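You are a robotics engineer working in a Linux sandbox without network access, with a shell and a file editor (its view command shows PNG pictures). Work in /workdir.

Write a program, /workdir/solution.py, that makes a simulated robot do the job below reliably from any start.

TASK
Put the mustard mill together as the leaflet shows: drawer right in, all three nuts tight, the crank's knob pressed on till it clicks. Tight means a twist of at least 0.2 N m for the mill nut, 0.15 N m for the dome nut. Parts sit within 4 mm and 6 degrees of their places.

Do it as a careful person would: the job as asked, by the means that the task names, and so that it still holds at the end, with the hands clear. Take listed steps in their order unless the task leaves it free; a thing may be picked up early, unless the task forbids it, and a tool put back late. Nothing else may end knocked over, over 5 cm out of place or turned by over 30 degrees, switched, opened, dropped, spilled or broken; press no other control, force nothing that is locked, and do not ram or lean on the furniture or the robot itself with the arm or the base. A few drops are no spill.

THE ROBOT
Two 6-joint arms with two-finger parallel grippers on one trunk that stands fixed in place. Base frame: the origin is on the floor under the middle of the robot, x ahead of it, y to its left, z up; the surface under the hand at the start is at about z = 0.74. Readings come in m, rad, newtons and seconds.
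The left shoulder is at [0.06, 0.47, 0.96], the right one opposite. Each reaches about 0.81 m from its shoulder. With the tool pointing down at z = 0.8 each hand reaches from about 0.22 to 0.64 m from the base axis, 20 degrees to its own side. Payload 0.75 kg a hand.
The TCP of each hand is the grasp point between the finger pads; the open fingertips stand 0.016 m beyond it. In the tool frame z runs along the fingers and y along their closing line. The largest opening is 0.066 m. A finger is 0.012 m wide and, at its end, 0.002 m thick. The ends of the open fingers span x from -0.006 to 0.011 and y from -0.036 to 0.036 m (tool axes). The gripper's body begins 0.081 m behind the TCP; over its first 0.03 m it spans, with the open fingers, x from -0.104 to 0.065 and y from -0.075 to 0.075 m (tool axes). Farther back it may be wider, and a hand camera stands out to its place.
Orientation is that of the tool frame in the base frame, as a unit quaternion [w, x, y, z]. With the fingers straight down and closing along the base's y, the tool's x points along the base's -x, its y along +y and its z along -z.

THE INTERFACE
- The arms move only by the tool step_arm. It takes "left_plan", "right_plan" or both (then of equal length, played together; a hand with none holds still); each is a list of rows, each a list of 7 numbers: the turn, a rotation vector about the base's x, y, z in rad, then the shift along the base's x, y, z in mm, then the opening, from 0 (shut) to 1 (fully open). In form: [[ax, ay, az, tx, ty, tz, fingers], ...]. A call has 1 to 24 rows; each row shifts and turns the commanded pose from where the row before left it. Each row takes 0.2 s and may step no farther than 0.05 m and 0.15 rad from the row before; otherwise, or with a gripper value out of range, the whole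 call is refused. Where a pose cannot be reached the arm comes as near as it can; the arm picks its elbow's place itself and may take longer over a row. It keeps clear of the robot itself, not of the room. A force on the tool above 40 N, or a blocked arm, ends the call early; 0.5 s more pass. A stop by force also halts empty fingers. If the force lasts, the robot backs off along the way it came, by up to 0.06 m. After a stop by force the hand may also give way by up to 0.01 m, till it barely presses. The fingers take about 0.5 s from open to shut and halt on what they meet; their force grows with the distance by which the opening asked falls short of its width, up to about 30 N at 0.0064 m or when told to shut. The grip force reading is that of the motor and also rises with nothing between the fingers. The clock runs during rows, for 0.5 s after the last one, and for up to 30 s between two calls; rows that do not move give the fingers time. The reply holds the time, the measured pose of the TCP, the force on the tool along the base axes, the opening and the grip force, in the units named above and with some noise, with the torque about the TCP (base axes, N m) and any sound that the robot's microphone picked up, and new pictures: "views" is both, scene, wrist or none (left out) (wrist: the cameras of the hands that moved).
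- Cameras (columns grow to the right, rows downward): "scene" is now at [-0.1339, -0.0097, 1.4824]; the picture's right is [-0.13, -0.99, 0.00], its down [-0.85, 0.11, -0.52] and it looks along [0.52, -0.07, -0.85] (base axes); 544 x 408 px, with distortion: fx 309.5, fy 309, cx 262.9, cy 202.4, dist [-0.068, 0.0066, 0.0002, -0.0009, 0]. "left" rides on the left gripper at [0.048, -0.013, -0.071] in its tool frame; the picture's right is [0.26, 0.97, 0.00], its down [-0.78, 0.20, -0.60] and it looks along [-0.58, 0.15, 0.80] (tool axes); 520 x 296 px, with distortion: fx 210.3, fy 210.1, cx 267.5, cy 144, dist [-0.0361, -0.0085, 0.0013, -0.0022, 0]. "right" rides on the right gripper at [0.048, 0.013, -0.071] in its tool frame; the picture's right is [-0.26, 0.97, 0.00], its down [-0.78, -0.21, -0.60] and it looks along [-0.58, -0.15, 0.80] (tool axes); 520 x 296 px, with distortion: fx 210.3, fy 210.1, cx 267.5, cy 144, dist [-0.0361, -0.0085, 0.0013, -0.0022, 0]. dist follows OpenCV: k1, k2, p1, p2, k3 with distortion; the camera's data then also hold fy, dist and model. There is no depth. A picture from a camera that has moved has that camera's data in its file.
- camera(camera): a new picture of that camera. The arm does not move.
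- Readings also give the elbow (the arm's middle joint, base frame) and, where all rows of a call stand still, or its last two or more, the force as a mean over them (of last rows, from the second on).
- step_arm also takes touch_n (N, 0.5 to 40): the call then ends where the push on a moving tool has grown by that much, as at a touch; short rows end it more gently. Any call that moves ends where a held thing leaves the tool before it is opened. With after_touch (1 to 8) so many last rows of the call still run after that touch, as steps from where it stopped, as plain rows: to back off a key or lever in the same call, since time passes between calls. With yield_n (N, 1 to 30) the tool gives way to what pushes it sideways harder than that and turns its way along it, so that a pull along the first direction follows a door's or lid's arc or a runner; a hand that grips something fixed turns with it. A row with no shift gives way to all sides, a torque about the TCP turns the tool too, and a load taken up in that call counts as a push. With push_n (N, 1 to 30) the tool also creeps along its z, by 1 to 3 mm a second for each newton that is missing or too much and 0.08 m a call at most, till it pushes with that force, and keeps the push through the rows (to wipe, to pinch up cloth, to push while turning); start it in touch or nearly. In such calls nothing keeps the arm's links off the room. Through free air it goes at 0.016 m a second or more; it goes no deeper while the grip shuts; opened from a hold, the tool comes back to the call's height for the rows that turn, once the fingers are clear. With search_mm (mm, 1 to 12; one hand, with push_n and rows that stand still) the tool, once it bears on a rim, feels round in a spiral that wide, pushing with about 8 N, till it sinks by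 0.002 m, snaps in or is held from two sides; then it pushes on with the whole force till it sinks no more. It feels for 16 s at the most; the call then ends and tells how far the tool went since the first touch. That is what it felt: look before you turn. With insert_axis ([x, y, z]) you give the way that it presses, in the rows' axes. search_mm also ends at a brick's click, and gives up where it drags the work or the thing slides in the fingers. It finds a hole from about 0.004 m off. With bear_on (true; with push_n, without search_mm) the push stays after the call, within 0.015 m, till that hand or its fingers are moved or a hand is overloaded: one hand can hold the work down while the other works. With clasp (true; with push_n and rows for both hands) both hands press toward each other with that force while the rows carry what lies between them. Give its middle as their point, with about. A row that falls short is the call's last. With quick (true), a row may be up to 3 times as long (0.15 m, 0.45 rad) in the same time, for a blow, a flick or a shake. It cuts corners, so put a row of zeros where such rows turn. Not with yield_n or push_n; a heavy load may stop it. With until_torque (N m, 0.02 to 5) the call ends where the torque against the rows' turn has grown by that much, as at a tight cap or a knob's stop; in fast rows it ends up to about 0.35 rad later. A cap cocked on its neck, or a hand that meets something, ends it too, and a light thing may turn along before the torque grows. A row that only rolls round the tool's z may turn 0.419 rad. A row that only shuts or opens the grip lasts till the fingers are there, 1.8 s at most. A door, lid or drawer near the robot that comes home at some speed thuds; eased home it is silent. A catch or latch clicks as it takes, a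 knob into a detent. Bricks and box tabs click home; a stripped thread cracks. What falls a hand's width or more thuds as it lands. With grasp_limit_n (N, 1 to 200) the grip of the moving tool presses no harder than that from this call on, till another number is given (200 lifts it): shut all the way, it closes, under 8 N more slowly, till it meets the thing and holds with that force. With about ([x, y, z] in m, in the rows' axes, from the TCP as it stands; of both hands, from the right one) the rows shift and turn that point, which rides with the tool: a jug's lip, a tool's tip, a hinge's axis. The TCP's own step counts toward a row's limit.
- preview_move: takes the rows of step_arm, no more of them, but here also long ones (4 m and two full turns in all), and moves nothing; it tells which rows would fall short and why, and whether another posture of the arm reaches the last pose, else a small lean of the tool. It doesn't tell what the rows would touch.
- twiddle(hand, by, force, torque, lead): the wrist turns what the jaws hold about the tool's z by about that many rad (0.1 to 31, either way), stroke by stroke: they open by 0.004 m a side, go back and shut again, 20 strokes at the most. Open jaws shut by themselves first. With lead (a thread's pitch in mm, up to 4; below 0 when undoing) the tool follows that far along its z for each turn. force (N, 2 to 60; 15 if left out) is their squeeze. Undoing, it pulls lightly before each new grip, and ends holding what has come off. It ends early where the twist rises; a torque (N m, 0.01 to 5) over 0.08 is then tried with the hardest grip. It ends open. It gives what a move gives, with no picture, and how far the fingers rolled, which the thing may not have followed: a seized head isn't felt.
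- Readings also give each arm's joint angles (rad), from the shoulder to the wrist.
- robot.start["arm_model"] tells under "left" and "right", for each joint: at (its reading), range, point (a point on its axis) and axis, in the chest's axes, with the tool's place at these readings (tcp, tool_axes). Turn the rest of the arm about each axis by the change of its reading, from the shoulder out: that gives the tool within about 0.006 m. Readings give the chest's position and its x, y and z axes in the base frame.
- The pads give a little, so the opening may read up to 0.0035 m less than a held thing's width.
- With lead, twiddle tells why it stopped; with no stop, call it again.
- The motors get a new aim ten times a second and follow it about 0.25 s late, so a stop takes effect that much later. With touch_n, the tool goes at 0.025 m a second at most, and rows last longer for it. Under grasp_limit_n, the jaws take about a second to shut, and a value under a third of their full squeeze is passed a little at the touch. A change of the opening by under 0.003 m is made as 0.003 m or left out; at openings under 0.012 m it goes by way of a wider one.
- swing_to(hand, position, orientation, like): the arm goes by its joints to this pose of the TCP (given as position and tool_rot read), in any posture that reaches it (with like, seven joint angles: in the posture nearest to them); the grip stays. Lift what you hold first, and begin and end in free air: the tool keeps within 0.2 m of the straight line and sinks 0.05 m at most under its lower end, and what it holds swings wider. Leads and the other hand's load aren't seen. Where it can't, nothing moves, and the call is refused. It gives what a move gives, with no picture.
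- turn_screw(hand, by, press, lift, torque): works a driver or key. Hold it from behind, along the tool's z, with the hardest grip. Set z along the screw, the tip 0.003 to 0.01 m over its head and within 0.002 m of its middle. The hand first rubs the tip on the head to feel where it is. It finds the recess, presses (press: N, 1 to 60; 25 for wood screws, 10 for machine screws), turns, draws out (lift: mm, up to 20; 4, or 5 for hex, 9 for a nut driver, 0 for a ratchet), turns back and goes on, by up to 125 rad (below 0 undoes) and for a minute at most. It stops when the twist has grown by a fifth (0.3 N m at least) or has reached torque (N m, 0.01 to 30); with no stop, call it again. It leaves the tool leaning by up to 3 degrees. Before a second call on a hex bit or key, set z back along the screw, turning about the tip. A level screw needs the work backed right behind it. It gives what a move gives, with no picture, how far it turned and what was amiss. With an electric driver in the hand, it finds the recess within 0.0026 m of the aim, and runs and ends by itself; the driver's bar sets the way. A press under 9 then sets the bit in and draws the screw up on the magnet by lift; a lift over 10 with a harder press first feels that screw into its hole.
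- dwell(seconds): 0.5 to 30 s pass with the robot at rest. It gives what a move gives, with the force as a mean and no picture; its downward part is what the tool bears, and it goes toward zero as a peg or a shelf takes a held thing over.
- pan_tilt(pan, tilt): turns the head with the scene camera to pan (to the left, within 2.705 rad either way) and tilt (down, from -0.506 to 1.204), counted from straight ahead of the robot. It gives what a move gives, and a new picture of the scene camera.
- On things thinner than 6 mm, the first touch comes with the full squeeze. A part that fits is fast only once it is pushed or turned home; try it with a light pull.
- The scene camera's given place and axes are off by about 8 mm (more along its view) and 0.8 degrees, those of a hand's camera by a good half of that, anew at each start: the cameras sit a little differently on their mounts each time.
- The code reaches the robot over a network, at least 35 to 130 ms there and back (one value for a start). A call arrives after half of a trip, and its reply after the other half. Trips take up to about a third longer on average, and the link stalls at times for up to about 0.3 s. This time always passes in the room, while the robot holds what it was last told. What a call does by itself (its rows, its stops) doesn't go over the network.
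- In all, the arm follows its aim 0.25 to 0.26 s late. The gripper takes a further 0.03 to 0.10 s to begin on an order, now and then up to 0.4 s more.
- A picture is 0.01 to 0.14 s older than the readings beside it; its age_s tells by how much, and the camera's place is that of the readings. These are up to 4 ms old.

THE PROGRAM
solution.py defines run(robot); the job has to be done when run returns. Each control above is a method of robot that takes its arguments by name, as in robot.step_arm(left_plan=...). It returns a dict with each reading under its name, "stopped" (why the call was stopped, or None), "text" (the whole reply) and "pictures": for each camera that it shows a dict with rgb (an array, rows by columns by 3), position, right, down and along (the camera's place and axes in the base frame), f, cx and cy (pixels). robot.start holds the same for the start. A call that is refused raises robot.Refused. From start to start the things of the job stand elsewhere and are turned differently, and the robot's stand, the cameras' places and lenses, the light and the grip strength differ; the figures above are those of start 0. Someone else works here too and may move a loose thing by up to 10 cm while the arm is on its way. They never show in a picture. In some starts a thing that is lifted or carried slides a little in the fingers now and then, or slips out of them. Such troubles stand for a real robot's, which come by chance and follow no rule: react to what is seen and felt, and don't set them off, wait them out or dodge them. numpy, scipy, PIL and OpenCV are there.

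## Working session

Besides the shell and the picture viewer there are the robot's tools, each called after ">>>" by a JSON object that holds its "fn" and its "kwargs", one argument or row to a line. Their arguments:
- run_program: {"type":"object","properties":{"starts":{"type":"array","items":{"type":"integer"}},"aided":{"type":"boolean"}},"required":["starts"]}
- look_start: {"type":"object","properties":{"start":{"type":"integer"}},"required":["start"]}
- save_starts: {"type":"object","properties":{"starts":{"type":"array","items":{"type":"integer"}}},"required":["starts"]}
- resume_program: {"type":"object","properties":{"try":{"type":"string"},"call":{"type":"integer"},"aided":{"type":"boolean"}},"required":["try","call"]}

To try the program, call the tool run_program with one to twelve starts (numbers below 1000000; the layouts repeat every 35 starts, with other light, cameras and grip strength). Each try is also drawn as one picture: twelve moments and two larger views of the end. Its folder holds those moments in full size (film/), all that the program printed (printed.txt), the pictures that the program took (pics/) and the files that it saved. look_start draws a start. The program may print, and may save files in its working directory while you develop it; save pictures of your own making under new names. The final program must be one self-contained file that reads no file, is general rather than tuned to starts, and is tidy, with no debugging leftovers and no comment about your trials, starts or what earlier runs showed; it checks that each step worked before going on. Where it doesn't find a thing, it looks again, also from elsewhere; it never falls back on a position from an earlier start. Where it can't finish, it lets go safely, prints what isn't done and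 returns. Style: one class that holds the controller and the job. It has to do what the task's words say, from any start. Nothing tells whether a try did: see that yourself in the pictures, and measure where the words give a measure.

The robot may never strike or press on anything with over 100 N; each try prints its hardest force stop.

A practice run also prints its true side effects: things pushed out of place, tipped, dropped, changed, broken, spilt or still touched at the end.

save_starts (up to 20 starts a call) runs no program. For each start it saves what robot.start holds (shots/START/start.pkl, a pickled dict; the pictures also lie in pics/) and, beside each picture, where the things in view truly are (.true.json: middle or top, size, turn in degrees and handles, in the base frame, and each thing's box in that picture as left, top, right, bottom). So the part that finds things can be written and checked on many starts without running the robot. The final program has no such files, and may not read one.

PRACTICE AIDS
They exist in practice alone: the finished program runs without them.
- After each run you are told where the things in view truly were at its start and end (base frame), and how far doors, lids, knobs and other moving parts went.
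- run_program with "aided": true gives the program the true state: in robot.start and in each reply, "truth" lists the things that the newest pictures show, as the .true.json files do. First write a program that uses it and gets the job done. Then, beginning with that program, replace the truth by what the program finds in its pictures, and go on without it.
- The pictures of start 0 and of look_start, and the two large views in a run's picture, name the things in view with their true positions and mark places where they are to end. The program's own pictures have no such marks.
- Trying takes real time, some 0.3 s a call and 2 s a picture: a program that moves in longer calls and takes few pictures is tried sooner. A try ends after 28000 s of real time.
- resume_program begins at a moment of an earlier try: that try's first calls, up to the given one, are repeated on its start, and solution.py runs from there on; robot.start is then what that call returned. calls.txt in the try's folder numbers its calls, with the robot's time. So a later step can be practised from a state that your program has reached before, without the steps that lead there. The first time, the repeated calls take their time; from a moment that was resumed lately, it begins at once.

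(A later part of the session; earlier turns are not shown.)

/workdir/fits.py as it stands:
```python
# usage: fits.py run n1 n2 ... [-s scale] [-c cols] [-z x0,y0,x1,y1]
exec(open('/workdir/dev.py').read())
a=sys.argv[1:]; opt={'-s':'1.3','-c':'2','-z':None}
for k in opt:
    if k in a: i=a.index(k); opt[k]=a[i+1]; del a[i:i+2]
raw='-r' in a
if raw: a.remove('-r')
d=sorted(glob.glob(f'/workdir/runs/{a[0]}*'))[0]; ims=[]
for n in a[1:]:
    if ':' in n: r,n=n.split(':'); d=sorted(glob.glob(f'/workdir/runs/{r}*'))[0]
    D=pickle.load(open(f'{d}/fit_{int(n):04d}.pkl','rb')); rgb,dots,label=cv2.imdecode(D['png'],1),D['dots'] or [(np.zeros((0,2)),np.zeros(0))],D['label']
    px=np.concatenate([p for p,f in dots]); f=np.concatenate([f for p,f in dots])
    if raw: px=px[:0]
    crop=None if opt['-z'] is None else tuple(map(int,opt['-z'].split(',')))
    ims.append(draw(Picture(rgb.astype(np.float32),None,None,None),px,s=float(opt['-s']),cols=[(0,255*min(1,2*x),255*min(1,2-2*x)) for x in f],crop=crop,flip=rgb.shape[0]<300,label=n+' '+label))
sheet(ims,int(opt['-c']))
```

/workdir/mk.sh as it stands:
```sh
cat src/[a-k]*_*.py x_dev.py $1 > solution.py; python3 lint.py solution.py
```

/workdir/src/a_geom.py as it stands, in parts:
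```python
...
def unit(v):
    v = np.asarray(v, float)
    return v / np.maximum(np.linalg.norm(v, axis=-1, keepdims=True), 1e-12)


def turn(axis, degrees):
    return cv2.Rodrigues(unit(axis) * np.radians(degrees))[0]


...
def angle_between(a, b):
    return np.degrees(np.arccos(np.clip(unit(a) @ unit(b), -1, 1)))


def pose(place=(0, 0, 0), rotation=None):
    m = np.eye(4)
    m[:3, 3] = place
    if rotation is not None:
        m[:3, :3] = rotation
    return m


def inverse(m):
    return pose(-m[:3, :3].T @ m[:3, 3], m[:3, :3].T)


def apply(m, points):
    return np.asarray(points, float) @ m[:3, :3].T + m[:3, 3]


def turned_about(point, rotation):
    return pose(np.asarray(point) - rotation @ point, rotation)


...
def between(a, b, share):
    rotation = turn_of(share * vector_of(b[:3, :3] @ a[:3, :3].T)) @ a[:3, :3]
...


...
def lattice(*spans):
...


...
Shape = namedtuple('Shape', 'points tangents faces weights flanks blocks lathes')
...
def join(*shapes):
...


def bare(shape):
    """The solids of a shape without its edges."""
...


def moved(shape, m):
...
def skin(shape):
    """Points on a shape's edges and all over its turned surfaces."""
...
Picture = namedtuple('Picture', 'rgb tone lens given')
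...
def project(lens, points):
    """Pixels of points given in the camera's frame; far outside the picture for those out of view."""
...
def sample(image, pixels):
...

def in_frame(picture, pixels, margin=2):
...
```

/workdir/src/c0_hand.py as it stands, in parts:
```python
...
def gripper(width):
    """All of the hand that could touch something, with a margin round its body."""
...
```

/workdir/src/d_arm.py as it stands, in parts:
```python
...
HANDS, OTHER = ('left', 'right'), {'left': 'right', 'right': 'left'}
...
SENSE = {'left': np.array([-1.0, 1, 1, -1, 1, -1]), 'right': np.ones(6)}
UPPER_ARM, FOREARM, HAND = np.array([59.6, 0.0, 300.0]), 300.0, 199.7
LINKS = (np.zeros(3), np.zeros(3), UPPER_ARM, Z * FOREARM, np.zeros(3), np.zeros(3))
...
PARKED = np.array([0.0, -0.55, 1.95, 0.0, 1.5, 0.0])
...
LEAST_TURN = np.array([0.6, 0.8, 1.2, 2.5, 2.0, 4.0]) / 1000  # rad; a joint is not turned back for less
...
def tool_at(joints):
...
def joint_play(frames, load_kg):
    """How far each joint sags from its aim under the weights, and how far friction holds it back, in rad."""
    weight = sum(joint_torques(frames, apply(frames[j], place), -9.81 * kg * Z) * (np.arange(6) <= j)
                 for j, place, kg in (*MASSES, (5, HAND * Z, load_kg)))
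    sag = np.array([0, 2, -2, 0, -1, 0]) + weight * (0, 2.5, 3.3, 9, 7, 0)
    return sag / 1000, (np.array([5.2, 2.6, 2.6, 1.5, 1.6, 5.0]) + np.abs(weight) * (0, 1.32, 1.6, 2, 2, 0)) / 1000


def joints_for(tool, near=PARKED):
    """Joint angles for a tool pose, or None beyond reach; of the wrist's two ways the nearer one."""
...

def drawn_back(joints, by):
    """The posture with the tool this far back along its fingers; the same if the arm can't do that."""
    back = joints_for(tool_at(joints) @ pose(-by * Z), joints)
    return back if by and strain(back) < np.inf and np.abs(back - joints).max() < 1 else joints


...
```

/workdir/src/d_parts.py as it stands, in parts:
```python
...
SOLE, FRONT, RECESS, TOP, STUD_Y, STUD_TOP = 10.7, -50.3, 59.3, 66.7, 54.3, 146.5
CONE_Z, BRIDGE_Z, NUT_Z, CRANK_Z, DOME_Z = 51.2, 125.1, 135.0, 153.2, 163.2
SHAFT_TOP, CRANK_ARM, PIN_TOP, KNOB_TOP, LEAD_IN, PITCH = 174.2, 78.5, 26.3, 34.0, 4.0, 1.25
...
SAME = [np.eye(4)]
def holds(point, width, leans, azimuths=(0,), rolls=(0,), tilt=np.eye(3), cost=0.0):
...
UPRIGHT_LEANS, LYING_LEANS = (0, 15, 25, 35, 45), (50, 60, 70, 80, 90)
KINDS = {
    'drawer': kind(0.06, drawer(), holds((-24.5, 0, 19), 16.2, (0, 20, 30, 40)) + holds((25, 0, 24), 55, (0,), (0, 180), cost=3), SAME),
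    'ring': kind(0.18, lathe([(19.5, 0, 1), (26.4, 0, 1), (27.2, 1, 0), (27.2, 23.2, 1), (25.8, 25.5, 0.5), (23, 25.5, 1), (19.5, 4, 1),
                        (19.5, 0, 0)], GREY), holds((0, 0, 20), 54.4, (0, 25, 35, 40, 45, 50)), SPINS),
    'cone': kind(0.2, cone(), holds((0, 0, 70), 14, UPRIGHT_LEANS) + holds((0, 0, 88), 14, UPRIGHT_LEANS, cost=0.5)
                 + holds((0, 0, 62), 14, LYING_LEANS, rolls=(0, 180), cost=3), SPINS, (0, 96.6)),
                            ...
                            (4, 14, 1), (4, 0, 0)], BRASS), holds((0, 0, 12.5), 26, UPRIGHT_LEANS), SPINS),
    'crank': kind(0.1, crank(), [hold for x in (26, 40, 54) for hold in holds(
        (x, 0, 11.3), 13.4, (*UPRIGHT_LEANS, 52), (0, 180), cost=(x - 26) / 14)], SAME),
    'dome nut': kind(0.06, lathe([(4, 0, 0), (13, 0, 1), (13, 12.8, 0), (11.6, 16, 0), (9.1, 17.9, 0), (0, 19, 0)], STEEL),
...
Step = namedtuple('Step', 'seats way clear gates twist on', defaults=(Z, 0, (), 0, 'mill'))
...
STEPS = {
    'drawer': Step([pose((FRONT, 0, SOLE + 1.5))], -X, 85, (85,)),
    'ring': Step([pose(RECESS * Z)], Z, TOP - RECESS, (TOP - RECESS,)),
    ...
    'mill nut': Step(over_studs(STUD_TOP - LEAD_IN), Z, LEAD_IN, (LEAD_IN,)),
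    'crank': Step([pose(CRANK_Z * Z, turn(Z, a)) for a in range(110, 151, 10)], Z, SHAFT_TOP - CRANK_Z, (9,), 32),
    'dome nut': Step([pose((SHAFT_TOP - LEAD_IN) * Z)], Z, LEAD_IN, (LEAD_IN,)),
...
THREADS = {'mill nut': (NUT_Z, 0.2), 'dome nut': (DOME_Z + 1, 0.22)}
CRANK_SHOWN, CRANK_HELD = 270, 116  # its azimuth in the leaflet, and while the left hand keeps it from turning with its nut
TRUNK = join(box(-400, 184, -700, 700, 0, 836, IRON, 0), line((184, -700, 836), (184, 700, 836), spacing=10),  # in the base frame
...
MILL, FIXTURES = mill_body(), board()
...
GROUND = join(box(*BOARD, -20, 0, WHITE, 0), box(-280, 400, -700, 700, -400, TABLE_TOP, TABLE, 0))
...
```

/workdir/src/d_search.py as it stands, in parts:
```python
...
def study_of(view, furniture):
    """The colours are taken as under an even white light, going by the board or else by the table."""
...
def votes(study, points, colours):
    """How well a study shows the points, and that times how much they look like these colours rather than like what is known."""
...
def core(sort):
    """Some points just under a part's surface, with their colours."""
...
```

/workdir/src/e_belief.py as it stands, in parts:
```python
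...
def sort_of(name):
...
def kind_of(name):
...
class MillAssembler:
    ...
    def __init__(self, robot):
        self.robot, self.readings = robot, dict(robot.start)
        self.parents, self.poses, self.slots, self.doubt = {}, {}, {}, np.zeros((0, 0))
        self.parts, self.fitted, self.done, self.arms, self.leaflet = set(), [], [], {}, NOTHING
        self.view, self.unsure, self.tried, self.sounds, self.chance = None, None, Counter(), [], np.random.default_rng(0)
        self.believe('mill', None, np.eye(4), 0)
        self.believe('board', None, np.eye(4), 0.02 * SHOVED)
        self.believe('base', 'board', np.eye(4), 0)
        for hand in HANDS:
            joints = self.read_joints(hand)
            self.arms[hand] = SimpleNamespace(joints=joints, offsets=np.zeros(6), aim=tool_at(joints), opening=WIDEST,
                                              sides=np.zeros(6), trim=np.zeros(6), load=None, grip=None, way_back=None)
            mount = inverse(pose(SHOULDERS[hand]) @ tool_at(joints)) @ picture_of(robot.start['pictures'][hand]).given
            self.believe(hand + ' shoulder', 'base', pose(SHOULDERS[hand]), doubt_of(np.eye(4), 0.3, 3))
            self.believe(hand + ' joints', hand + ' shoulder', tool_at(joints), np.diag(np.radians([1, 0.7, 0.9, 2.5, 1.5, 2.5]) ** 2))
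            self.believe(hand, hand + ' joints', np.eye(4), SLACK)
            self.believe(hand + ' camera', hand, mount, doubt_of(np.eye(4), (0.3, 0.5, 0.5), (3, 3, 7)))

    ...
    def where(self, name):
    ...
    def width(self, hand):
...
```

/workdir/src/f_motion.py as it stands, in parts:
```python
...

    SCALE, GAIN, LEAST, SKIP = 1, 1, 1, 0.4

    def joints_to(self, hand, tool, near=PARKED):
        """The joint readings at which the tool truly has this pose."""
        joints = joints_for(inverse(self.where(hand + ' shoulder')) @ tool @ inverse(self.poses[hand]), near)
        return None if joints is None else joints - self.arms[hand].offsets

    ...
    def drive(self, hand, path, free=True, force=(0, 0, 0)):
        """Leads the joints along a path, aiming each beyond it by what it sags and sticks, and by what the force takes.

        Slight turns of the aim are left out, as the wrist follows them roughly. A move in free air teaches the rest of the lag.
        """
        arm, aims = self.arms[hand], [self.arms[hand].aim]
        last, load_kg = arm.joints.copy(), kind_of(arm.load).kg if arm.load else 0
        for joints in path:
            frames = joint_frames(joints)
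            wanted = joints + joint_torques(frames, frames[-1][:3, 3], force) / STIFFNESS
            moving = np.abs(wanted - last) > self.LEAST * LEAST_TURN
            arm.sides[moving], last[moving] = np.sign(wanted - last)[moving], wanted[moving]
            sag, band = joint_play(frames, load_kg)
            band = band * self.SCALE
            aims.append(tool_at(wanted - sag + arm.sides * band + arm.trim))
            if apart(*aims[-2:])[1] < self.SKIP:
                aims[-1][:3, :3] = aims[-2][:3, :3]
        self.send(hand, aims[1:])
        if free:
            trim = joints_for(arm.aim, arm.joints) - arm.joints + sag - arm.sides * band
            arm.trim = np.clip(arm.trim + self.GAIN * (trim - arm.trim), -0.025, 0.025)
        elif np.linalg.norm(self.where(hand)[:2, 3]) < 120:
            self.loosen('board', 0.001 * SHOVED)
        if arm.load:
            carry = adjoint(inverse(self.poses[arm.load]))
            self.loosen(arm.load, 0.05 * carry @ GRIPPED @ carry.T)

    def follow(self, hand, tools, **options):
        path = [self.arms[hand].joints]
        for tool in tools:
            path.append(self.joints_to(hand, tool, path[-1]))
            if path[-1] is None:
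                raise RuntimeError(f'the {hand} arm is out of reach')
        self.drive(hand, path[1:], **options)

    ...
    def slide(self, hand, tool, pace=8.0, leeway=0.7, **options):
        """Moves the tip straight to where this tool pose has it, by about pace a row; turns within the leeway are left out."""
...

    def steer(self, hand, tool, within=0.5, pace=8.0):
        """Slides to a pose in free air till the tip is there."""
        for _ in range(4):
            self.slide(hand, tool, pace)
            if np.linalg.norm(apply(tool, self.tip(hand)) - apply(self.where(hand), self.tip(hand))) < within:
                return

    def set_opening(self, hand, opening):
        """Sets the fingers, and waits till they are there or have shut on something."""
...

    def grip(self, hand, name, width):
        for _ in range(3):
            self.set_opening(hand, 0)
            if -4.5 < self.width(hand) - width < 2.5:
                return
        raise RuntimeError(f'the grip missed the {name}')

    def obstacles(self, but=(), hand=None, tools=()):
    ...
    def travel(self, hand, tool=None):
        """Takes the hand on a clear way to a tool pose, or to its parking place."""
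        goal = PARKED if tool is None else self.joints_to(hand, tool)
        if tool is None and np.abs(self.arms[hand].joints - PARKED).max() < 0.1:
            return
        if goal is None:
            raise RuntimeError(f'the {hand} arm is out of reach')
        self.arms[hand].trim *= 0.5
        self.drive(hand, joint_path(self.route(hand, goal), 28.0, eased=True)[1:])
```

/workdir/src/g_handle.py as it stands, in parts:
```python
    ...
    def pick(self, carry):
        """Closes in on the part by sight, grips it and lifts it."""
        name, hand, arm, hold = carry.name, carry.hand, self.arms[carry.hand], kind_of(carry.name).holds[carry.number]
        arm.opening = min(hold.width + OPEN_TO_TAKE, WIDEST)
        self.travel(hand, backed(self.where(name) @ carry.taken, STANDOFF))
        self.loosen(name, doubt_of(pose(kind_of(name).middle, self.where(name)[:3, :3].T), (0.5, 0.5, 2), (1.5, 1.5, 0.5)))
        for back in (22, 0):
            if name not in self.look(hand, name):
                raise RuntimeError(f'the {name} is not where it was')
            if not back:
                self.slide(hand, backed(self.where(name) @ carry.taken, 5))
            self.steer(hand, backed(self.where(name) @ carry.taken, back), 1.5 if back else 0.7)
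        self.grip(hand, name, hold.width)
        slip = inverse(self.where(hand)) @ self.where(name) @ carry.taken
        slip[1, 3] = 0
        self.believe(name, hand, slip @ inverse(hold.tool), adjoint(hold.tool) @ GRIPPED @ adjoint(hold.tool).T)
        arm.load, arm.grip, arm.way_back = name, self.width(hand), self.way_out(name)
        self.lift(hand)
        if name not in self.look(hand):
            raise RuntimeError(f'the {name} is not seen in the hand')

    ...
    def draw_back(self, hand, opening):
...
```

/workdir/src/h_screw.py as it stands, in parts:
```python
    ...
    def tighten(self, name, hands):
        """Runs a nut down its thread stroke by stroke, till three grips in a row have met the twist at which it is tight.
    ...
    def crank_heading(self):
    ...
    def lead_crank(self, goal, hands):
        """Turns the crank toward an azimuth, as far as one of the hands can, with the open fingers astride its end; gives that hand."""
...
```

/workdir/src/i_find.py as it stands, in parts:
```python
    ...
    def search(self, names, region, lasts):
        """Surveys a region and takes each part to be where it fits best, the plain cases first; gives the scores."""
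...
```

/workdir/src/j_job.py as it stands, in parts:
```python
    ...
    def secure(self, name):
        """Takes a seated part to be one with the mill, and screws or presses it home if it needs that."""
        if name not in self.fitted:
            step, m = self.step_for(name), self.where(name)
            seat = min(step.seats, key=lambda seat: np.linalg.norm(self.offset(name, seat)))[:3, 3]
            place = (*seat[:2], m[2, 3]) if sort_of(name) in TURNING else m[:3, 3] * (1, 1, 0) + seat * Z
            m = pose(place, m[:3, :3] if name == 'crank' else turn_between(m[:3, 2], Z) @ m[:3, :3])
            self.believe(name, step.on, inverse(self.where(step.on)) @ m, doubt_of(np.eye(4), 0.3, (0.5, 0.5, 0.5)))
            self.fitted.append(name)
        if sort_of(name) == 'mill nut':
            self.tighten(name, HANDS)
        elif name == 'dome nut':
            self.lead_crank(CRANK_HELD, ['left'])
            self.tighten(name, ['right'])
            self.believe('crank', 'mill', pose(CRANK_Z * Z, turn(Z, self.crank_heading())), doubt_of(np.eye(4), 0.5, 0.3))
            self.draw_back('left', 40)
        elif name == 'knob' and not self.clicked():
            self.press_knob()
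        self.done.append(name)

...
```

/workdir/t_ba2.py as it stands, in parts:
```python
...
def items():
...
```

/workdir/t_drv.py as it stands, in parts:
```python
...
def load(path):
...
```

View /workdir/pics/m.png

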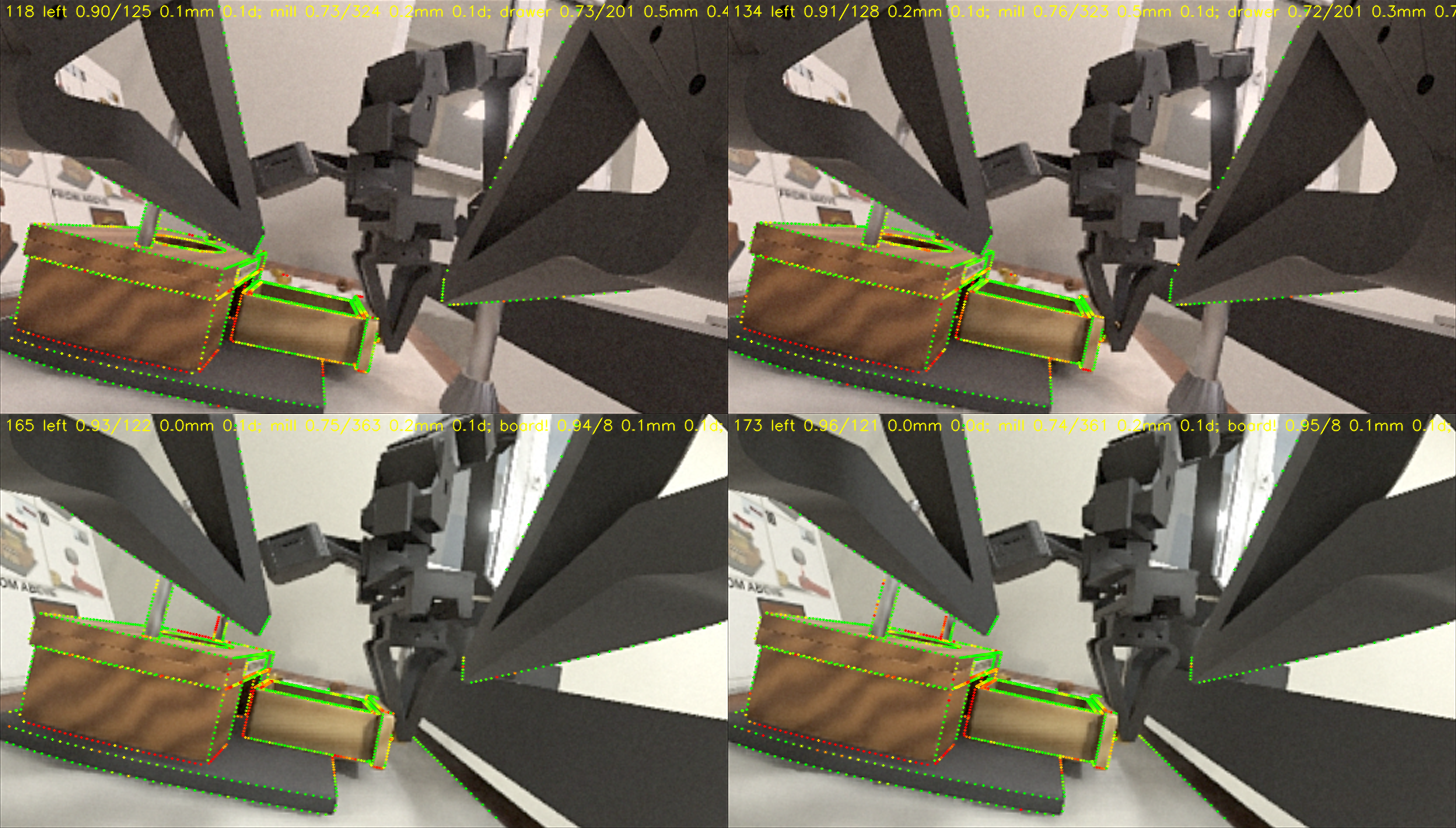

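```bash
cd /workdir && for d in runs/037_* runs/041_*; do awk -v d=$d '/PLAN drawer.* mill /{p=1; hd=$0; n=0} p&&/   at /{n++; if(n==5) first=$0} p&&/PASSED drawer|TROUBLE/{split(hd,a," "); print d, a[5], a[length(a)], first, $NF; p=0}' $d/log.txt; done | sed 's/  */ /g; s/runs\///' | cut -c1-150
```

```text
037_start0 right 20 [129 304s] at [-129.4 0.3 12.1] miss [-0.1 0.3 -0.1] tilt 0.4 yaw -0.4 F [ -6. -10.6 2.1] 6
037_start1 left 40 [140 304s] at [-129.3 -0.8 11.1] miss [-0. -0.8 -1.1] tilt 0.3 yaw -0.4 F [-7.2 12.8 3.9] 6
037_start16 right 20 [143 345s] at [-130.2 0.3 11.8] miss [-0.9 0.3 -0.4] tilt 0.4 yaw -0.1 F [-7.2 -6.1 1.9] 6
037_start2 right 20 [102 252s] at [-129.5 0.3 11.8] miss [-0.2 0.3 -0.4] tilt 0.4 yaw -0.2 F [-5.9 -9. 1.5] 6
037_start21 right 40 [161 376s] at [-130.1 -0.1 11.6] miss [-0.8 -0.1 -0.6] tilt 0.3 yaw 0.1 F [ -6.2 -11.9 4. ] 6
037_start26 right 20 [131 319s] at [-130.2 0.2 11.8] miss [-0.9 0.2 -0.4] tilt 0.4 yaw -0.3 F [-7.9 -9.5 3.2] 6
037_start30 left 40 [150 296s] at [-130.4 -0.9 13.2] miss [-1.1 -0.9 1. ] tilt 0.2 yaw -0.0 F [-8. 13.6 3.5] 6
037_start32 left 0 [113 297s] at [-135.6 -3.8 11.7] miss [-6.3 -3.8 -0.5] tilt 0.8 yaw -0.1 F [-13.2 14.1 12. ] 7
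037_start6 right 20 [157 376s] at [-128.3 0.6 12.4] miss [1. 0.6 0.2] tilt 0.1 yaw 0.2 F [-5.6 -8.5 2. ] 6
037_start7 right 20 [160 374s] at [-129.3 -0.2 11.8] miss [-0. -0.2 -0.4] tilt 0.2 yaw 0.1 F [ -7.8 -10.5 1.5] 6
037_start8 left 40 [97 231s] at [-129. -1.2 12.6] miss [ 0.3 -1.2 0.4] tilt 0.3 yaw 0.2 F [-5.8 14.1 4. ] 6
041_start38 right 20 [129 303s] at [-129.6 -0.5 12.1] miss [-0.3 -0.5 -0.1] tilt 0.2 yaw -0.2 F [ -7.6 -10.5 3.9] 6
041_start39 left 40 [197 462s] at [-129.9 -0.9 12.4] miss [-0.6 -0.9 0.2] tilt 0.1 yaw 0.1 F [-6.1 12.2 3.3] 6
041_start40 right 40 [112 296s] at [-129.7 -0.9 12.6] miss [-0.4 -0.9 0.4] tilt 0.4 yaw 0.0 F [ -6.9 -10.9 3.1] 6
041_start44 left 40 [104 280s] at [-128.3 0.4 11.8] miss [ 1. 0.4 -0.4] tilt 0.1 yaw -0.0 F [-7.6 13.8 4.3] 6
041_start45 left 40 [129 317s] at [-129.8 0.6 12.2] miss [-0.5 0.6 -0. ] tilt 0.1 yaw -0.1 F [-7.3 15.8 3.7] 6
041_start46 right 20 [145 322s] at [-129.3 0.3 12.2] miss [0. 0.3 0. ] tilt 0.5 yaw -0.2 F [-5.4 -6.6 3.1] 6
041_start47 right 0 [97 244s] at [-134.1 -0.2 11.6] miss [-4.8 -0.2 -0.6] tilt 0.5 yaw 0.1 F [-11.8 -9.7 4.2] 55
041_start47 right 0 [205 433s] at [-131.2 0.2 12.3] miss [-1.9 0.2 0.1] tilt 0.2 yaw 0.4 F [-9.1 -6.9 3.5] 6
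041_start48 right 20 [104 279s] at [-130.4 -0.2 11.9] miss [-1.1 -0.2 -0.3] tilt 0.6 yaw 0.1 F [-7.2 -9.5 2.5] 6
041_start49 right 40 [127 300s] at [-131.5 1.1 11.9] miss [-2.2 1.1 -0.3] tilt 0.1 yaw -0.2 F [ -6.7 -11.5 3.6] 6
041_start50 right 40 [156 353s] at [-128.5 -0.8 11.8] miss [ 0.8 -0.8 -0.4] tilt 0.3 yaw -0.2 F [ -5.5 -10.2 3.9] 6
041_start55 right 0 [129 334s] at [-131.9 4.1 13.5] miss [-2.6 4.1 1.3] tilt 0.6 yaw 0.9 F [-8.4 -5.5 10.5] 6
041_start55 right 0 [160 380s] at [-133.8 -0.7 11.7] miss [-4.5 -0.7 -0.5] tilt 0.6 yaw -0.0 F [-8.9 -7.8 4.3] 'slide:2039']
041_start55 right 0 [283 634s] at [-133.5 -0.1 11.4] miss [-4.2 -0.1 -0.8] tilt 0.2 yaw 0.3 F [-8. -6.8 2.3] 14
041_start55 right 0 [357 783s] at [-131.4 0.6 12.3] miss [-2.1 0.6 0.1] tilt 0.7 yaw 0.2 F [-9.3 -7.6 5.4] 6
041_start65 left 40 'slide:2039']
041_start65 left 30 [262 589s] at [-129.8 -0.7 12.1] miss [-0.5 -0.7 -0.1] tilt 0.4 yaw 0.1 F [-4.9 8.8 1.9] 6
```

```bash
cd /workdir && python3 fits.py 041_start47 92 100 94 102 -s 1.5
```

```text
(no output)
```

View /workdir/pics/m.png

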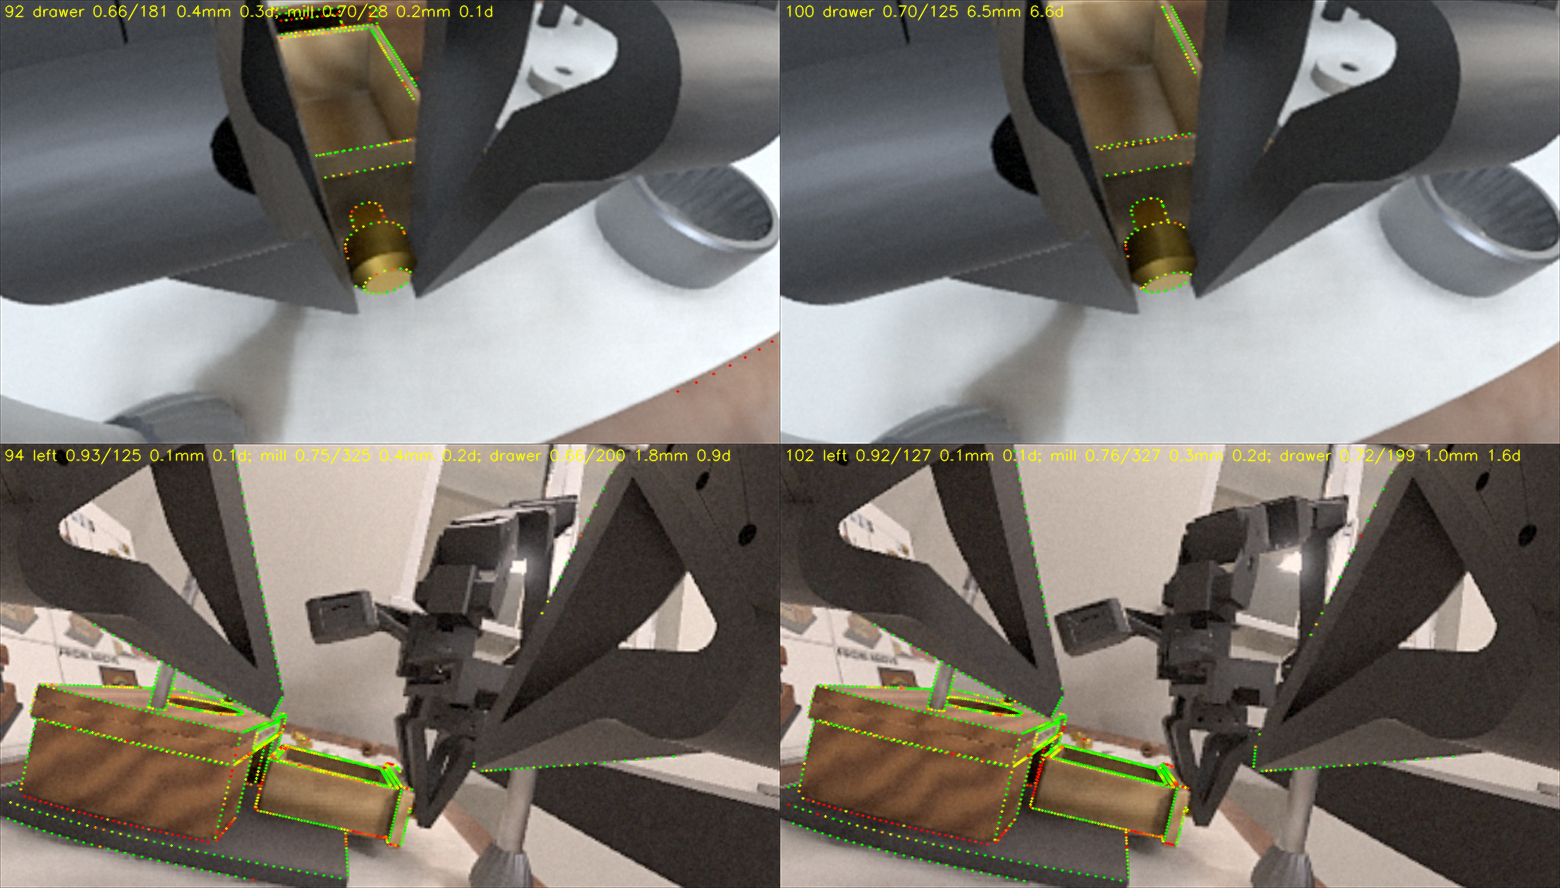

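```bash
cd /workdir && cp -r src old/src_v9 && cat > /tmp/hub.py <<'E'
import sys; sys.path.insert(0,'/workdir')
from t_drv import *
exec(open('src/d_parts.py').read())
K = KINDS['crank']
for z in (8, 11.3):
  for base in (180, 0):
    for skew in (0, 15, -15, 25, -25, 35):
        out = []
        for lean in (0, 15, 25, 35, 40, 45, 52):
            h = holds((0, 0, z), 26.2, (lean,), (base + skew,))[0]
            pts = apply(inverse(h.tool), K.skin)
            far = pts[np.linalg.norm(K.skin[:, :2], axis=1) > 14]
            g = min(gap(gripper(w), far) for w in (26, 44))
            low = apply(h.tool, gripper(44).points)[:, 2].min()
            out.append(f'{lean}:{g:5.1f}/{low:4.1f}')
        print(z, base, f'{skew:3d}', ' '.join(out))
E
python3 /tmp/hub.py
```

```text
8 180   0 0:  7.9/ 0.3 15:  7.7/-0.7 25:  7.9/-1.1 35:  4.4/-1.2 40: -0.3/-1.1 45: -4.4/-1.0 52: -9.5/-1.4
8 180  15 0:  5.7/ 0.3 15:  4.2/-0.7 25:  4.2/-1.1 35:  3.6/-1.2 40:  1.4/-1.1 45: -2.6/-1.0 52: -7.5/-1.4
8 180 -15 0:  5.7/ 0.3 15:  4.2/-0.7 25:  4.2/-1.1 35:  3.6/-1.2 40:  1.4/-1.1 45: -2.6/-1.0 52: -7.5/-1.4
8 180  25 0:  3.8/ 0.3 15:  2.4/-0.7 25:  2.0/-1.1 35:  1.5/-1.2 40:  1.0/-1.1 45:  0.7/-1.0 52: -3.7/-1.4
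8 180 -25 0:  3.8/ 0.3 15:  2.4/-0.7 25:  2.0/-1.1 35:  1.5/-1.2 40:  1.0/-1.1 45:  0.7/-1.0 52: -3.7/-1.4
8 180  35 0:  1.5/ 0.3 15:  0.3/-0.7 25:  0.3/-1.1 35: -0.6/-1.2 40: -0.6/-1.1 45: -1.5/-1.0 52: -2.2/-1.4
8 0   0 0:  7.4/ 0.3 15:  7.6/-0.7 25:  7.0/-1.1 35:  7.4/-1.2 40:  7.6/-1.1 45:  7.3/-1.0 52:  6.6/-1.4
8 0  15 0:  4.2/ 0.3 15:  5.4/-0.7 25:  4.9/-1.1 35:  5.7/-1.2 40:  5.5/-1.1 45:  5.2/-1.0 52:  4.7/-1.4
8 0 -15 0:  4.2/ 0.3 15:  5.4/-0.7 25:  4.9/-1.1 35:  5.7/-1.2 40:  5.5/-1.1 45:  5.2/-1.0 52:  4.7/-1.4
8 0  25 0:  2.3/ 0.3 15:  3.4/-0.7 25:  3.7/-1.1 35:  3.8/-1.2 40:  3.6/-1.1 45:  3.4/-1.0 52:  3.0/-1.4
8 0 -25 0:  2.3/ 0.3 15:  3.4/-0.7 25:  3.7/-1.1 35:  3.8/-1.2 40:  3.6/-1.1 45:  3.4/-1.0 52:  3.0/-1.4
8 0  35 0:  0.1/ 0.3 15:  1.1/-0.7 25:  1.4/-1.1 35:  1.5/-1.2 40:  1.5/-1.1 45:  1.3/-1.0 52:  1.1/-1.4
11.3 180   0 0:  8.5/ 3.6 15:  7.6/ 2.6 25:  7.6/ 2.2 35:  7.1/ 2.1 40:  2.2/ 2.2 45: -2.1/ 2.3 52: -7.5/ 1.9
11.3 180  15 0:  6.3/ 3.6 15:  5.6/ 2.6 25:  4.7/ 2.2 35:  4.1/ 2.1 40:  3.8/ 2.2 45: -0.3/ 2.3 52: -5.4/ 1.9
11.3 180 -15 0:  6.3/ 3.6 15:  5.6/ 2.6 25:  4.7/ 2.2 35:  4.1/ 2.1 40:  3.8/ 2.2 45: -0.3/ 2.3 52: -5.4/ 1.9
11.3 180  25 0:  4.4/ 3.6 15:  3.8/ 2.6 25:  3.1/ 2.2 35:  2.0/ 2.1 40:  2.0/ 2.2 45:  1.7/ 2.3 52: -1.7/ 1.9
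11.3 180 -25 0:  4.4/ 3.6 15:  3.8/ 2.6 25:  3.1/ 2.2 35:  2.0/ 2.1 40:  2.0/ 2.2 45:  1.7/ 2.3 52: -1.7/ 1.9
11.3 180  35 0:  2.1/ 3.6 15:  1.7/ 2.6 25:  1.2/ 2.2 35:  0.4/ 2.1 40:  0.2/ 2.2 45:  0.3/ 2.3 52: -0.7/ 1.9
11.3 0   0 0:  7.4/ 3.6 15:  7.9/ 2.6 25:  7.7/ 2.2 35:  7.0/ 2.1 40:  6.5/ 2.2 45:  6.0/ 2.3 52:  5.9/ 1.9
11.3 0  15 0:  5.3/ 3.6 15:  5.7/ 2.6 25:  5.4/ 2.2 35:  4.8/ 2.1 40:  4.4/ 2.2 45:  3.8/ 2.3 52:  3.1/ 1.9
11.3 0 -15 0:  5.3/ 3.6 15:  5.7/ 2.6 25:  5.4/ 2.2 35:  4.8/ 2.1 40:  4.4/ 2.2 45:  3.8/ 2.3 52:  3.1/ 1.9
11.3 0  25 0:  3.4/ 3.6 15:  3.7/ 2.6 25:  3.4/ 2.2 35:  2.9/ 2.1 40:  2.5/ 2.2 45:  2.0/ 2.3 52:  1.5/ 1.9
11.3 0 -25 0:  3.4/ 3.6 15:  3.7/ 2.6 25:  3.4/ 2.2 35:  2.9/ 2.1 40:  2.5/ 2.2 45:  2.0/ 2.3 52:  1.5/ 1.9
11.3 0  35 0:  1.2/ 3.6 15:  1.4/ 2.6 25:  1.1/ 2.2 35:  0.6/ 2.1 40:  0.3/ 2.2 45: -0.1/ 2.3 52: -0.3/ 1.9
```

```bash
cd /workdir && python3 - <<'E'
import re
def sub(path, a, b, n=1):
    t = open(path).read(); assert t.count(a) == n, (path, a, t.count(a)); open(path, 'w').write(t.replace(a, b))
# --- arm
sub('src/d_arm.py', "np.array([5.2, 2.6, 2.6, 1.5, 1.6, 5.0]) + np.abs(weight) * (0, 1.32, 1.6, 2, 2, 0)", "np.array([3.9, 2.5, 1.8, 0.8, 0.8, 3.5]) + np.abs(weight) * (0, 1.25, 1.1, 1, 1, 0)")
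sub('src/d_arm.py', "UPPER_ARM, FOREARM, HAND = np.array([59.6, 0.0, 300.0]), 300.0, 199.7", "UPPER_ARM, FOREARM, HAND, WRIST_REACH = np.array([59.6, 0.0, 300.0]), 300.0, 199.7, 603.0")
sub('src/d_arm.py', '''def drawn_back(joints, by):''', '''def within_reach(tool, tip):
    """The tool's pose, leaned about a point of it by as much as it takes to bring the wrist in reach."""
    tip = apply(tool, tip)
    back = apply(tool, -HAND * Z) - tip
    cosine = (tip @ tip + back @ back - WRIST_REACH ** 2) / (2 * np.sqrt((tip @ tip) * (back @ back)))
    lean = max(angle_between(back, -tip) - np.degrees(np.arccos(np.clip(cosine, -1, 1))), 0)
    return turned_about(tip, turn(unit(np.cross(tip, back)), lean)) @ tool


def drawn_back(joints, by):''')
# --- motion
f = 'src/f_motion.py'
sub(f, "    SCALE, GAIN, LEAST, SKIP = 1, 1, 1, 0.4\n\n", "")
sub(f, '''        """The joint readings at which the tool truly has this pose."""
        joints = joints_for(inverse(self.where(hand + ' shoulder')) @ tool @ inverse(self.poses[hand]), near)
''', '''        """The joint readings at which the tool truly has this pose, or if it may lean, the nearest one in reach."""
        tool = inverse(self.where(hand + ' shoulder')) @ tool @ inverse(self.poses[hand])
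        joints = joints_for(within_reach(tool, self.tip(hand)) if may_lean else tool, near)
''')
sub(f, "def joints_to(self, hand, tool, near=PARKED):", "def joints_to(self, hand, tool, near=PARKED, may_lean=False):")
sub(f, "A move in free air teaches the rest of the lag.", "Where the arm ends in free air tells its true aim.")
sub(f, "self.LEAST * LEAST_TURN", "LEAST_TURN")
sub(f, "            band = band * self.SCALE\n", "")
sub(f, "arm.sides * band + arm.trim))", "arm.sides * band))")
sub(f, "self.SKIP", "0.4")
sub(f, '''            trim = joints_for(arm.aim, arm.joints) - arm.joints + sag - arm.sides * band
            arm.trim = np.clip(arm.trim + self.GAIN * (trim - arm.trim), -0.025, 0.025)
''', '''            arm.aim = between(arm.aim, tool_at(arm.joints - sag + arm.sides * band), 0.7)
''')
sub(f, "path.append(self.joints_to(hand, tool, path[-1]))", "path.append(self.joints_to(hand, tool, path[-1], may_lean=True))")
sub(f, '''    def steer(self, hand, tool, within=0.5, pace=8.0):
        """Slides to a pose in free air till the tip is there."""
        for _ in range(4):
            self.slide(hand, tool, pace)
            if np.linalg.norm(apply(tool, self.tip(hand)) - apply(self.where(hand), self.tip(hand))) < within:
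                return
''', '''    def steer(self, hand, tool, within):
        """Slides to a pose in free air till the tip is there, asking less with each try."""
        for allowed in within + np.array([0, 0.2, 0.5, 0.9, 1.5, 3]):
            self.slide(hand, tool)
            if np.linalg.norm(apply(tool, self.tip(hand)) - apply(self.where(hand), self.tip(hand))) < allowed:
                return
        raise RuntimeError(f'something holds the {hand} hand back')
''')
sub(f, '''    def grip(self, hand, name, width):
        for _ in range(3):
            self.set_opening(hand, 0)
            if -4.5 < self.width(hand) - width < 2.5:
                return
        raise RuntimeError(f'the grip missed the {name}')
''', '''    def grip(self, hand, width):
        """Shuts the fingers; tells whether they hold something of this width."""
        for _ in range(3):
            self.set_opening(hand, 0)
            if self.width(hand) < width + 2.5:
                break
        return -4.5 < self.width(hand) - width < 2.5
''')
sub(f, "        self.arms[hand].trim *= 0.5\n", "")
sub(f, "goal = PARKED if tool is None else self.joints_to(hand, tool)", "goal = PARKED if tool is None else self.joints_to(hand, tool, may_lean=True)")
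sub('src/e_belief.py', "sides=np.zeros(6), trim=np.zeros(6), load", "sides=np.zeros(6), load")
sub('src/g_handle.py', "        self.grip(hand, name, hold.width)\n", "        if not self.grip(hand, hold.width):\n            raise RuntimeError(f'the grip missed the {name}')\n")
# --- parts
f = 'src/d_parts.py'
sub(f, '''[hold for x in (26, 40, 54) for hold in holds(
        (x, 0, 11.3), 13.4, (*UPRIGHT_LEANS, 52), (0, 180), cost=(x - 26) / 14)], SAME),''', '''[hold for z, cost in ((8, 0), (11.3, 1.5)) for leans, azimuths in (
        ((0, 25, 35, 45, 52), (-20, 0, 20)), ((0, 25, 38), (165, 180, 195))) for hold in holds((0, 0, z), 26.2, leans, azimuths, cost=cost)], SAME),''')
sub(f, "Step([pose((FRONT, 0, SOLE + 1.5))], -X, 85, (85,))", "Step([pose((FRONT, 0, SOLE + 1.5))], unit((-85, 0, 3.5)), 85, (85,))")
sub(f, "Step([pose(CRANK_Z * Z, turn(Z, a)) for a in range(110, 151, 10)], Z, SHAFT_TOP - CRANK_Z, (9,), 32)", "Step([pose(CRANK_Z * Z, turn(Z, side * a)) for a in range(78, 151, 9) for side in (1, -1)], Z, SHAFT_TOP - CRANK_Z, (19, 7.5), 32)")
sub(f, "CRANK_SHOWN, CRANK_HELD = 270, 116  # its azimuth in the leaflet, and while the left hand keeps it from turning with its nut", "CRANK_SHOWN, CRANK_HELD = 270, {'left': 116, 'right': 244}  # its azimuth in the leaflet, and where a hand keeps it from turning")
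sub('src/j_job.py', '''            self.lead_crank(CRANK_HELD, ['left'])
            self.tighten(name, ['right'])
''', '''            holder = min(HANDS, key=lambda hand: abs(self.crank_heading() - CRANK_HELD[hand]))
            self.lead_crank(CRANK_HELD[holder], [holder])
            self.tighten(name, [OTHER[holder]])
''')
sub('src/j_job.py', "self.draw_back('left', 40)", "self.draw_back(holder, 40)")
E
sed -n 20,35p src/a_geom.py; sed -n 50,56p src/a_geom.py; cat > /tmp/col.py <<'E'
import sys,re; sys.argv=['t_dry.py']; exec(open('/workdir/t_dry.py').read())
def agreement(D, name):
    rgb = cv2.imdecode(D['png'], 1).astype(np.float32)
    view = View(Picture(rgb, None, D['lens'], None), D['camera'], Shape(*D['hands']))
    over = inverse(D['board'])
    shapes = [moved(bare(kind_of(n).shape), m) for n, m in D['parts'].items() if n != name]
    furn = moved(join(*shapes, bare(MILL), moved(bare(join(moved(GROUND, pose(-3 * Z)), FIXTURES, Shape(*D['leaflet']))), D['board'])), over)
    points, colours = core(sort_of(name))
    return votes(study_of(view, furn), apply(over @ D['parts'][name], points), colours).mean(1)
res = {}
for d in sorted(glob.glob('runs/041_*') + glob.glob('runs/037_*')):
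    L = open(d + '/log.txt').read().split('\n')
    for i, l in enumerate(L):
        m = re.match(r'\[(\d+) \d+s\] MOVED ([a-z ]+?\d?):', l)
        if m:
            for k in L[max(i-4,0):i]:
                if ' look ' in k and int(k[1:].split()[0]) >= int(m[1]) - 1:
                    n = int(k[1:].split()[0]); D = pickle.load(open(f'{d}/fit_{n:04d}.pkl', 'rb'))
                    w, t = agreement(D, m[2]); mm = re.search(m[2] + r'!? (\d\.\d+)/(\d+)', k)
                    res.setdefault(sort_of(m[2]), []).append((d[5:], n, round(w, 2), round(t / (w + 0.05), 2), mm and mm[1], mm and mm[2]))
for k, v in res.items():
    v.sort(key=lambda r: r[3]); print(k, len(v), 'median', v[len(v)//2][3]); [print('   ', *r) for r in v[:7 if k == 'crank' else 3]]
E
grep -n "^Picture" src/a_geom.py; sh mk.sh f1.py
```

```text
# ---------------------------------------------------------------- poses

X, Y, Z = np.eye(3)


def unit(v):
    v = np.asarray(v, float)
    return v / np.maximum(np.linalg.norm(v, axis=-1, keepdims=True), 1e-12)


def turn(axis, degrees):
    return cv2.Rodrigues(unit(axis) * np.radians(degrees))[0]


def turn_of(vector):
    return cv2.Rodrigues(np.array(vector, float))[0]


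def angle_between(a, b):
    return np.degrees(np.arccos(np.clip(unit(a) @ unit(b), -1, 1)))


def pose(place=(0, 0, 0), rotation=None):
303:Picture = namedtuple('Picture', 'rgb tone lens given')
```

```bash
cd /workdir && OMP_NUM_THREADS=1 python3 /tmp/col.py
```

```text
cone 60 median 0.04
    037_start6 224 1.84 -0.1 0.57 170
    037_start7 238 0.39 -0.06 0.68 67
    037_start6 223 0.86 -0.05 0.69 92
drawer 50 median 0.61
    037_start32 120 0.3 0.25 0.66 96
    037_start6 162 0.78 0.34 0.70 160
    041_start44 110 0.3 0.39 0.59 97
ring 52 median 0.05
    037_start2 134 0.67 -0.37 0.63 58
    037_start6 189 1.95 -0.33 0.67 170
    037_start6 188 1.24 -0.17 0.72 79
hopper 50 median 0.31
    037_start0 235 1.38 -0.28 0.82 104
    037_start2 246 0.77 -0.28 0.89 71
    037_start6 261 1.25 -0.14 0.84 98
pillar 113 median 0.46
    041_start38 343 1.12 -0.32 0.76 33
    037_start21 355 1.06 -0.29 0.67 38
    037_start6 345 1.17 -0.29 0.56 39
bridge 53 median 0.47
    037_start2 395 1.03 -0.41 0.72 95
    041_start47 467 0.81 -0.31 0.75 90
    037_start6 391 1.79 -0.29 0.76 204
mill nut 86 median 0.32
    041_start55 823 1.95 -0.25 0.93 32
    037_start2 680 1.95 -0.14 0.67 52
    037_start6 683 1.95 -0.08 0.82 51
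crank 59 median 0.28
    041_start47 1146 1.61 -0.91 0.34 157
    041_start50 1028 1.95 -0.5 0.44 194
    041_start47 1145 1.95 -0.46 0.48 168
    041_start50 1029 1.61 -0.42 0.54 151
    037_start32 859 1.36 -0.17 0.38 120
    037_start6 991 1.48 -0.12 0.66 164
    041_start55 1139 1.92 -0.1 0.77 172
dome nut 40 median -0.21
    037_start16 994 1.82 -0.85 0.73 31
    041_start47 1174 1.59 -0.55 0.86 30
    037_start2 1010 1.58 -0.54 0.83 29
knob 34 median 0.0
    041_start45 1442 1.81 -0.2 0.91 55
    037_start6 1328 1.81 -0.18 0.81 68
    037_start6 1327 1.75 -0.09 0.84 42
```

```bash
cd /workdir && cat > /tmp/col2.py <<'E'
import sys,re; sys.argv=['t_dry.py']; exec(open('/workdir/t_dry.py').read())
def red(D, name='crank'):
    rgb = cv2.imdecode(D['png'], 1).astype(np.float32); tone = np.log(rgb + 40)
    px = project(D['lens'], apply(inverse(D['board'] @ D['camera']) @ D['parts'][name], lattice(range(-8, 87, 2), [0], [5])))
    px = px[in_frame(Picture(rgb, None, None, None), px)]
    g = sample(tone, px) @ HUE_AXES[2]
    return len(px), np.percentile(g, 35) if len(px) else 0
res = []
for d in sorted(glob.glob('runs/041_*') + glob.glob('runs/037_*')):
    L = open(d + '/log.txt').read().split('\n')
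    for i, l in enumerate(L):
        m = re.match(r'\[(\d+) \d+s\] MOVED (crank):', l)
        if m:
            for k in L[max(i-4,0):i]:
                if ' look ' in k and int(k[1:].split()[0]) >= int(m[1]) - 1:
                    n = int(k[1:].split()[0]); D = pickle.load(open(f'{d}/fit_{n:04d}.pkl', 'rb'))
                    c, g = red(D); res.append((round(float(g), 3), c, d[5:], n))
res.sort(reverse=True); print(*res[:12], sep='\n'); print(res[len(res)//2])
E
OMP_NUM_THREADS=1 python3 /tmp/col2.py; sed -n 303,343p src/a_geom.py
```

```text
(-0.0, 48, '041_start50', 1028)
(-0.011, 48, '041_start47', 1146)
(-0.018, 48, '041_start47', 1145)
(-0.036, 48, '041_start50', 1029)
(-0.049, 48, '037_start32', 859)
(-0.167, 48, '041_start47', 1112)
(-0.197, 48, '037_start16', 949)
(-0.202, 48, '037_start32', 949)
(-0.21, 48, '041_start46', 995)
(-0.215, 37, '041_start55', 1172)
(-0.233, 48, '041_start55', 1139)
(-0.236, 48, '037_start16', 950)
(-0.311, 40, '041_start65', 1236)
Picture = namedtuple('Picture', 'rgb tone lens given')


def picture_of(data):
    rgb = np.asarray(data['rgb'], np.float32)
    lens = (data['f'], data.get('fy', data['f']), data['cx'], data['cy'], *np.asarray(data.get('dist', np.zeros(4)))[:4])
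    axes = Rotation.from_matrix(np.array([data['right'], data['down'], data['along']]).T).as_matrix()
    tone = cv2.GaussianBlur(np.log(rgb + 40.0), (0, 0), 0.6)
    return Picture(rgb, tone, lens, pose(np.asarray(data['position']) * 1000, axes))


def project(lens, points):
    """Pixels of points given in the camera's frame; far outside the picture for those out of view."""
    fx, fy, cx, cy, k1, k2, p1, p2 = lens
    z = np.maximum(points[..., 2], 1e-3)
    x, y = points[..., 0] / z, points[..., 1] / z
    rr = np.minimum(x * x + y * y, 2.9)
    bend = 1 + k1 * rr + k2 * rr * rr
    return np.stack([cx + fx * (x * bend + 2 * p1 * x * y + p2 * (rr + 2 * x * x)),
                     cy + fy * (y * bend + 2 * p2 * x * y + p1 * (rr + 2 * y * y))], -1)


def rays_of(lens, pixels):
    """Rays of unit depth, in the camera's frame."""
    pixels = np.asarray(pixels, float)
    rays = np.concatenate([(pixels - lens[2:4]) / lens[:2], np.ones(pixels.shape[:-1] + (1,))], -1)
    for _ in range(12):
        rays[..., :2] += (pixels - project(lens, rays)) / lens[:2]
    return rays


def sample(image, pixels):
    flat = pixels.reshape(-1, 2).astype(np.float32)
    grid = np.resize(flat, (-(-len(flat) // 512), 512, 2))
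    values = cv2.remap(image, grid, None, cv2.INTER_LINEAR, borderMode=cv2.BORDER_REPLICATE)
    return values.reshape((-1,) + image.shape[2:])[:len(flat)].reshape(pixels.shape[:-1] + image.shape[2:])


def in_frame(picture, pixels, margin=2):
    rows, columns = picture.rgb.shape[:2]
    return ((pixels >= margin) & (pixels <= (columns - 1 - margin, rows - 1 - margin))).all(-1)
```

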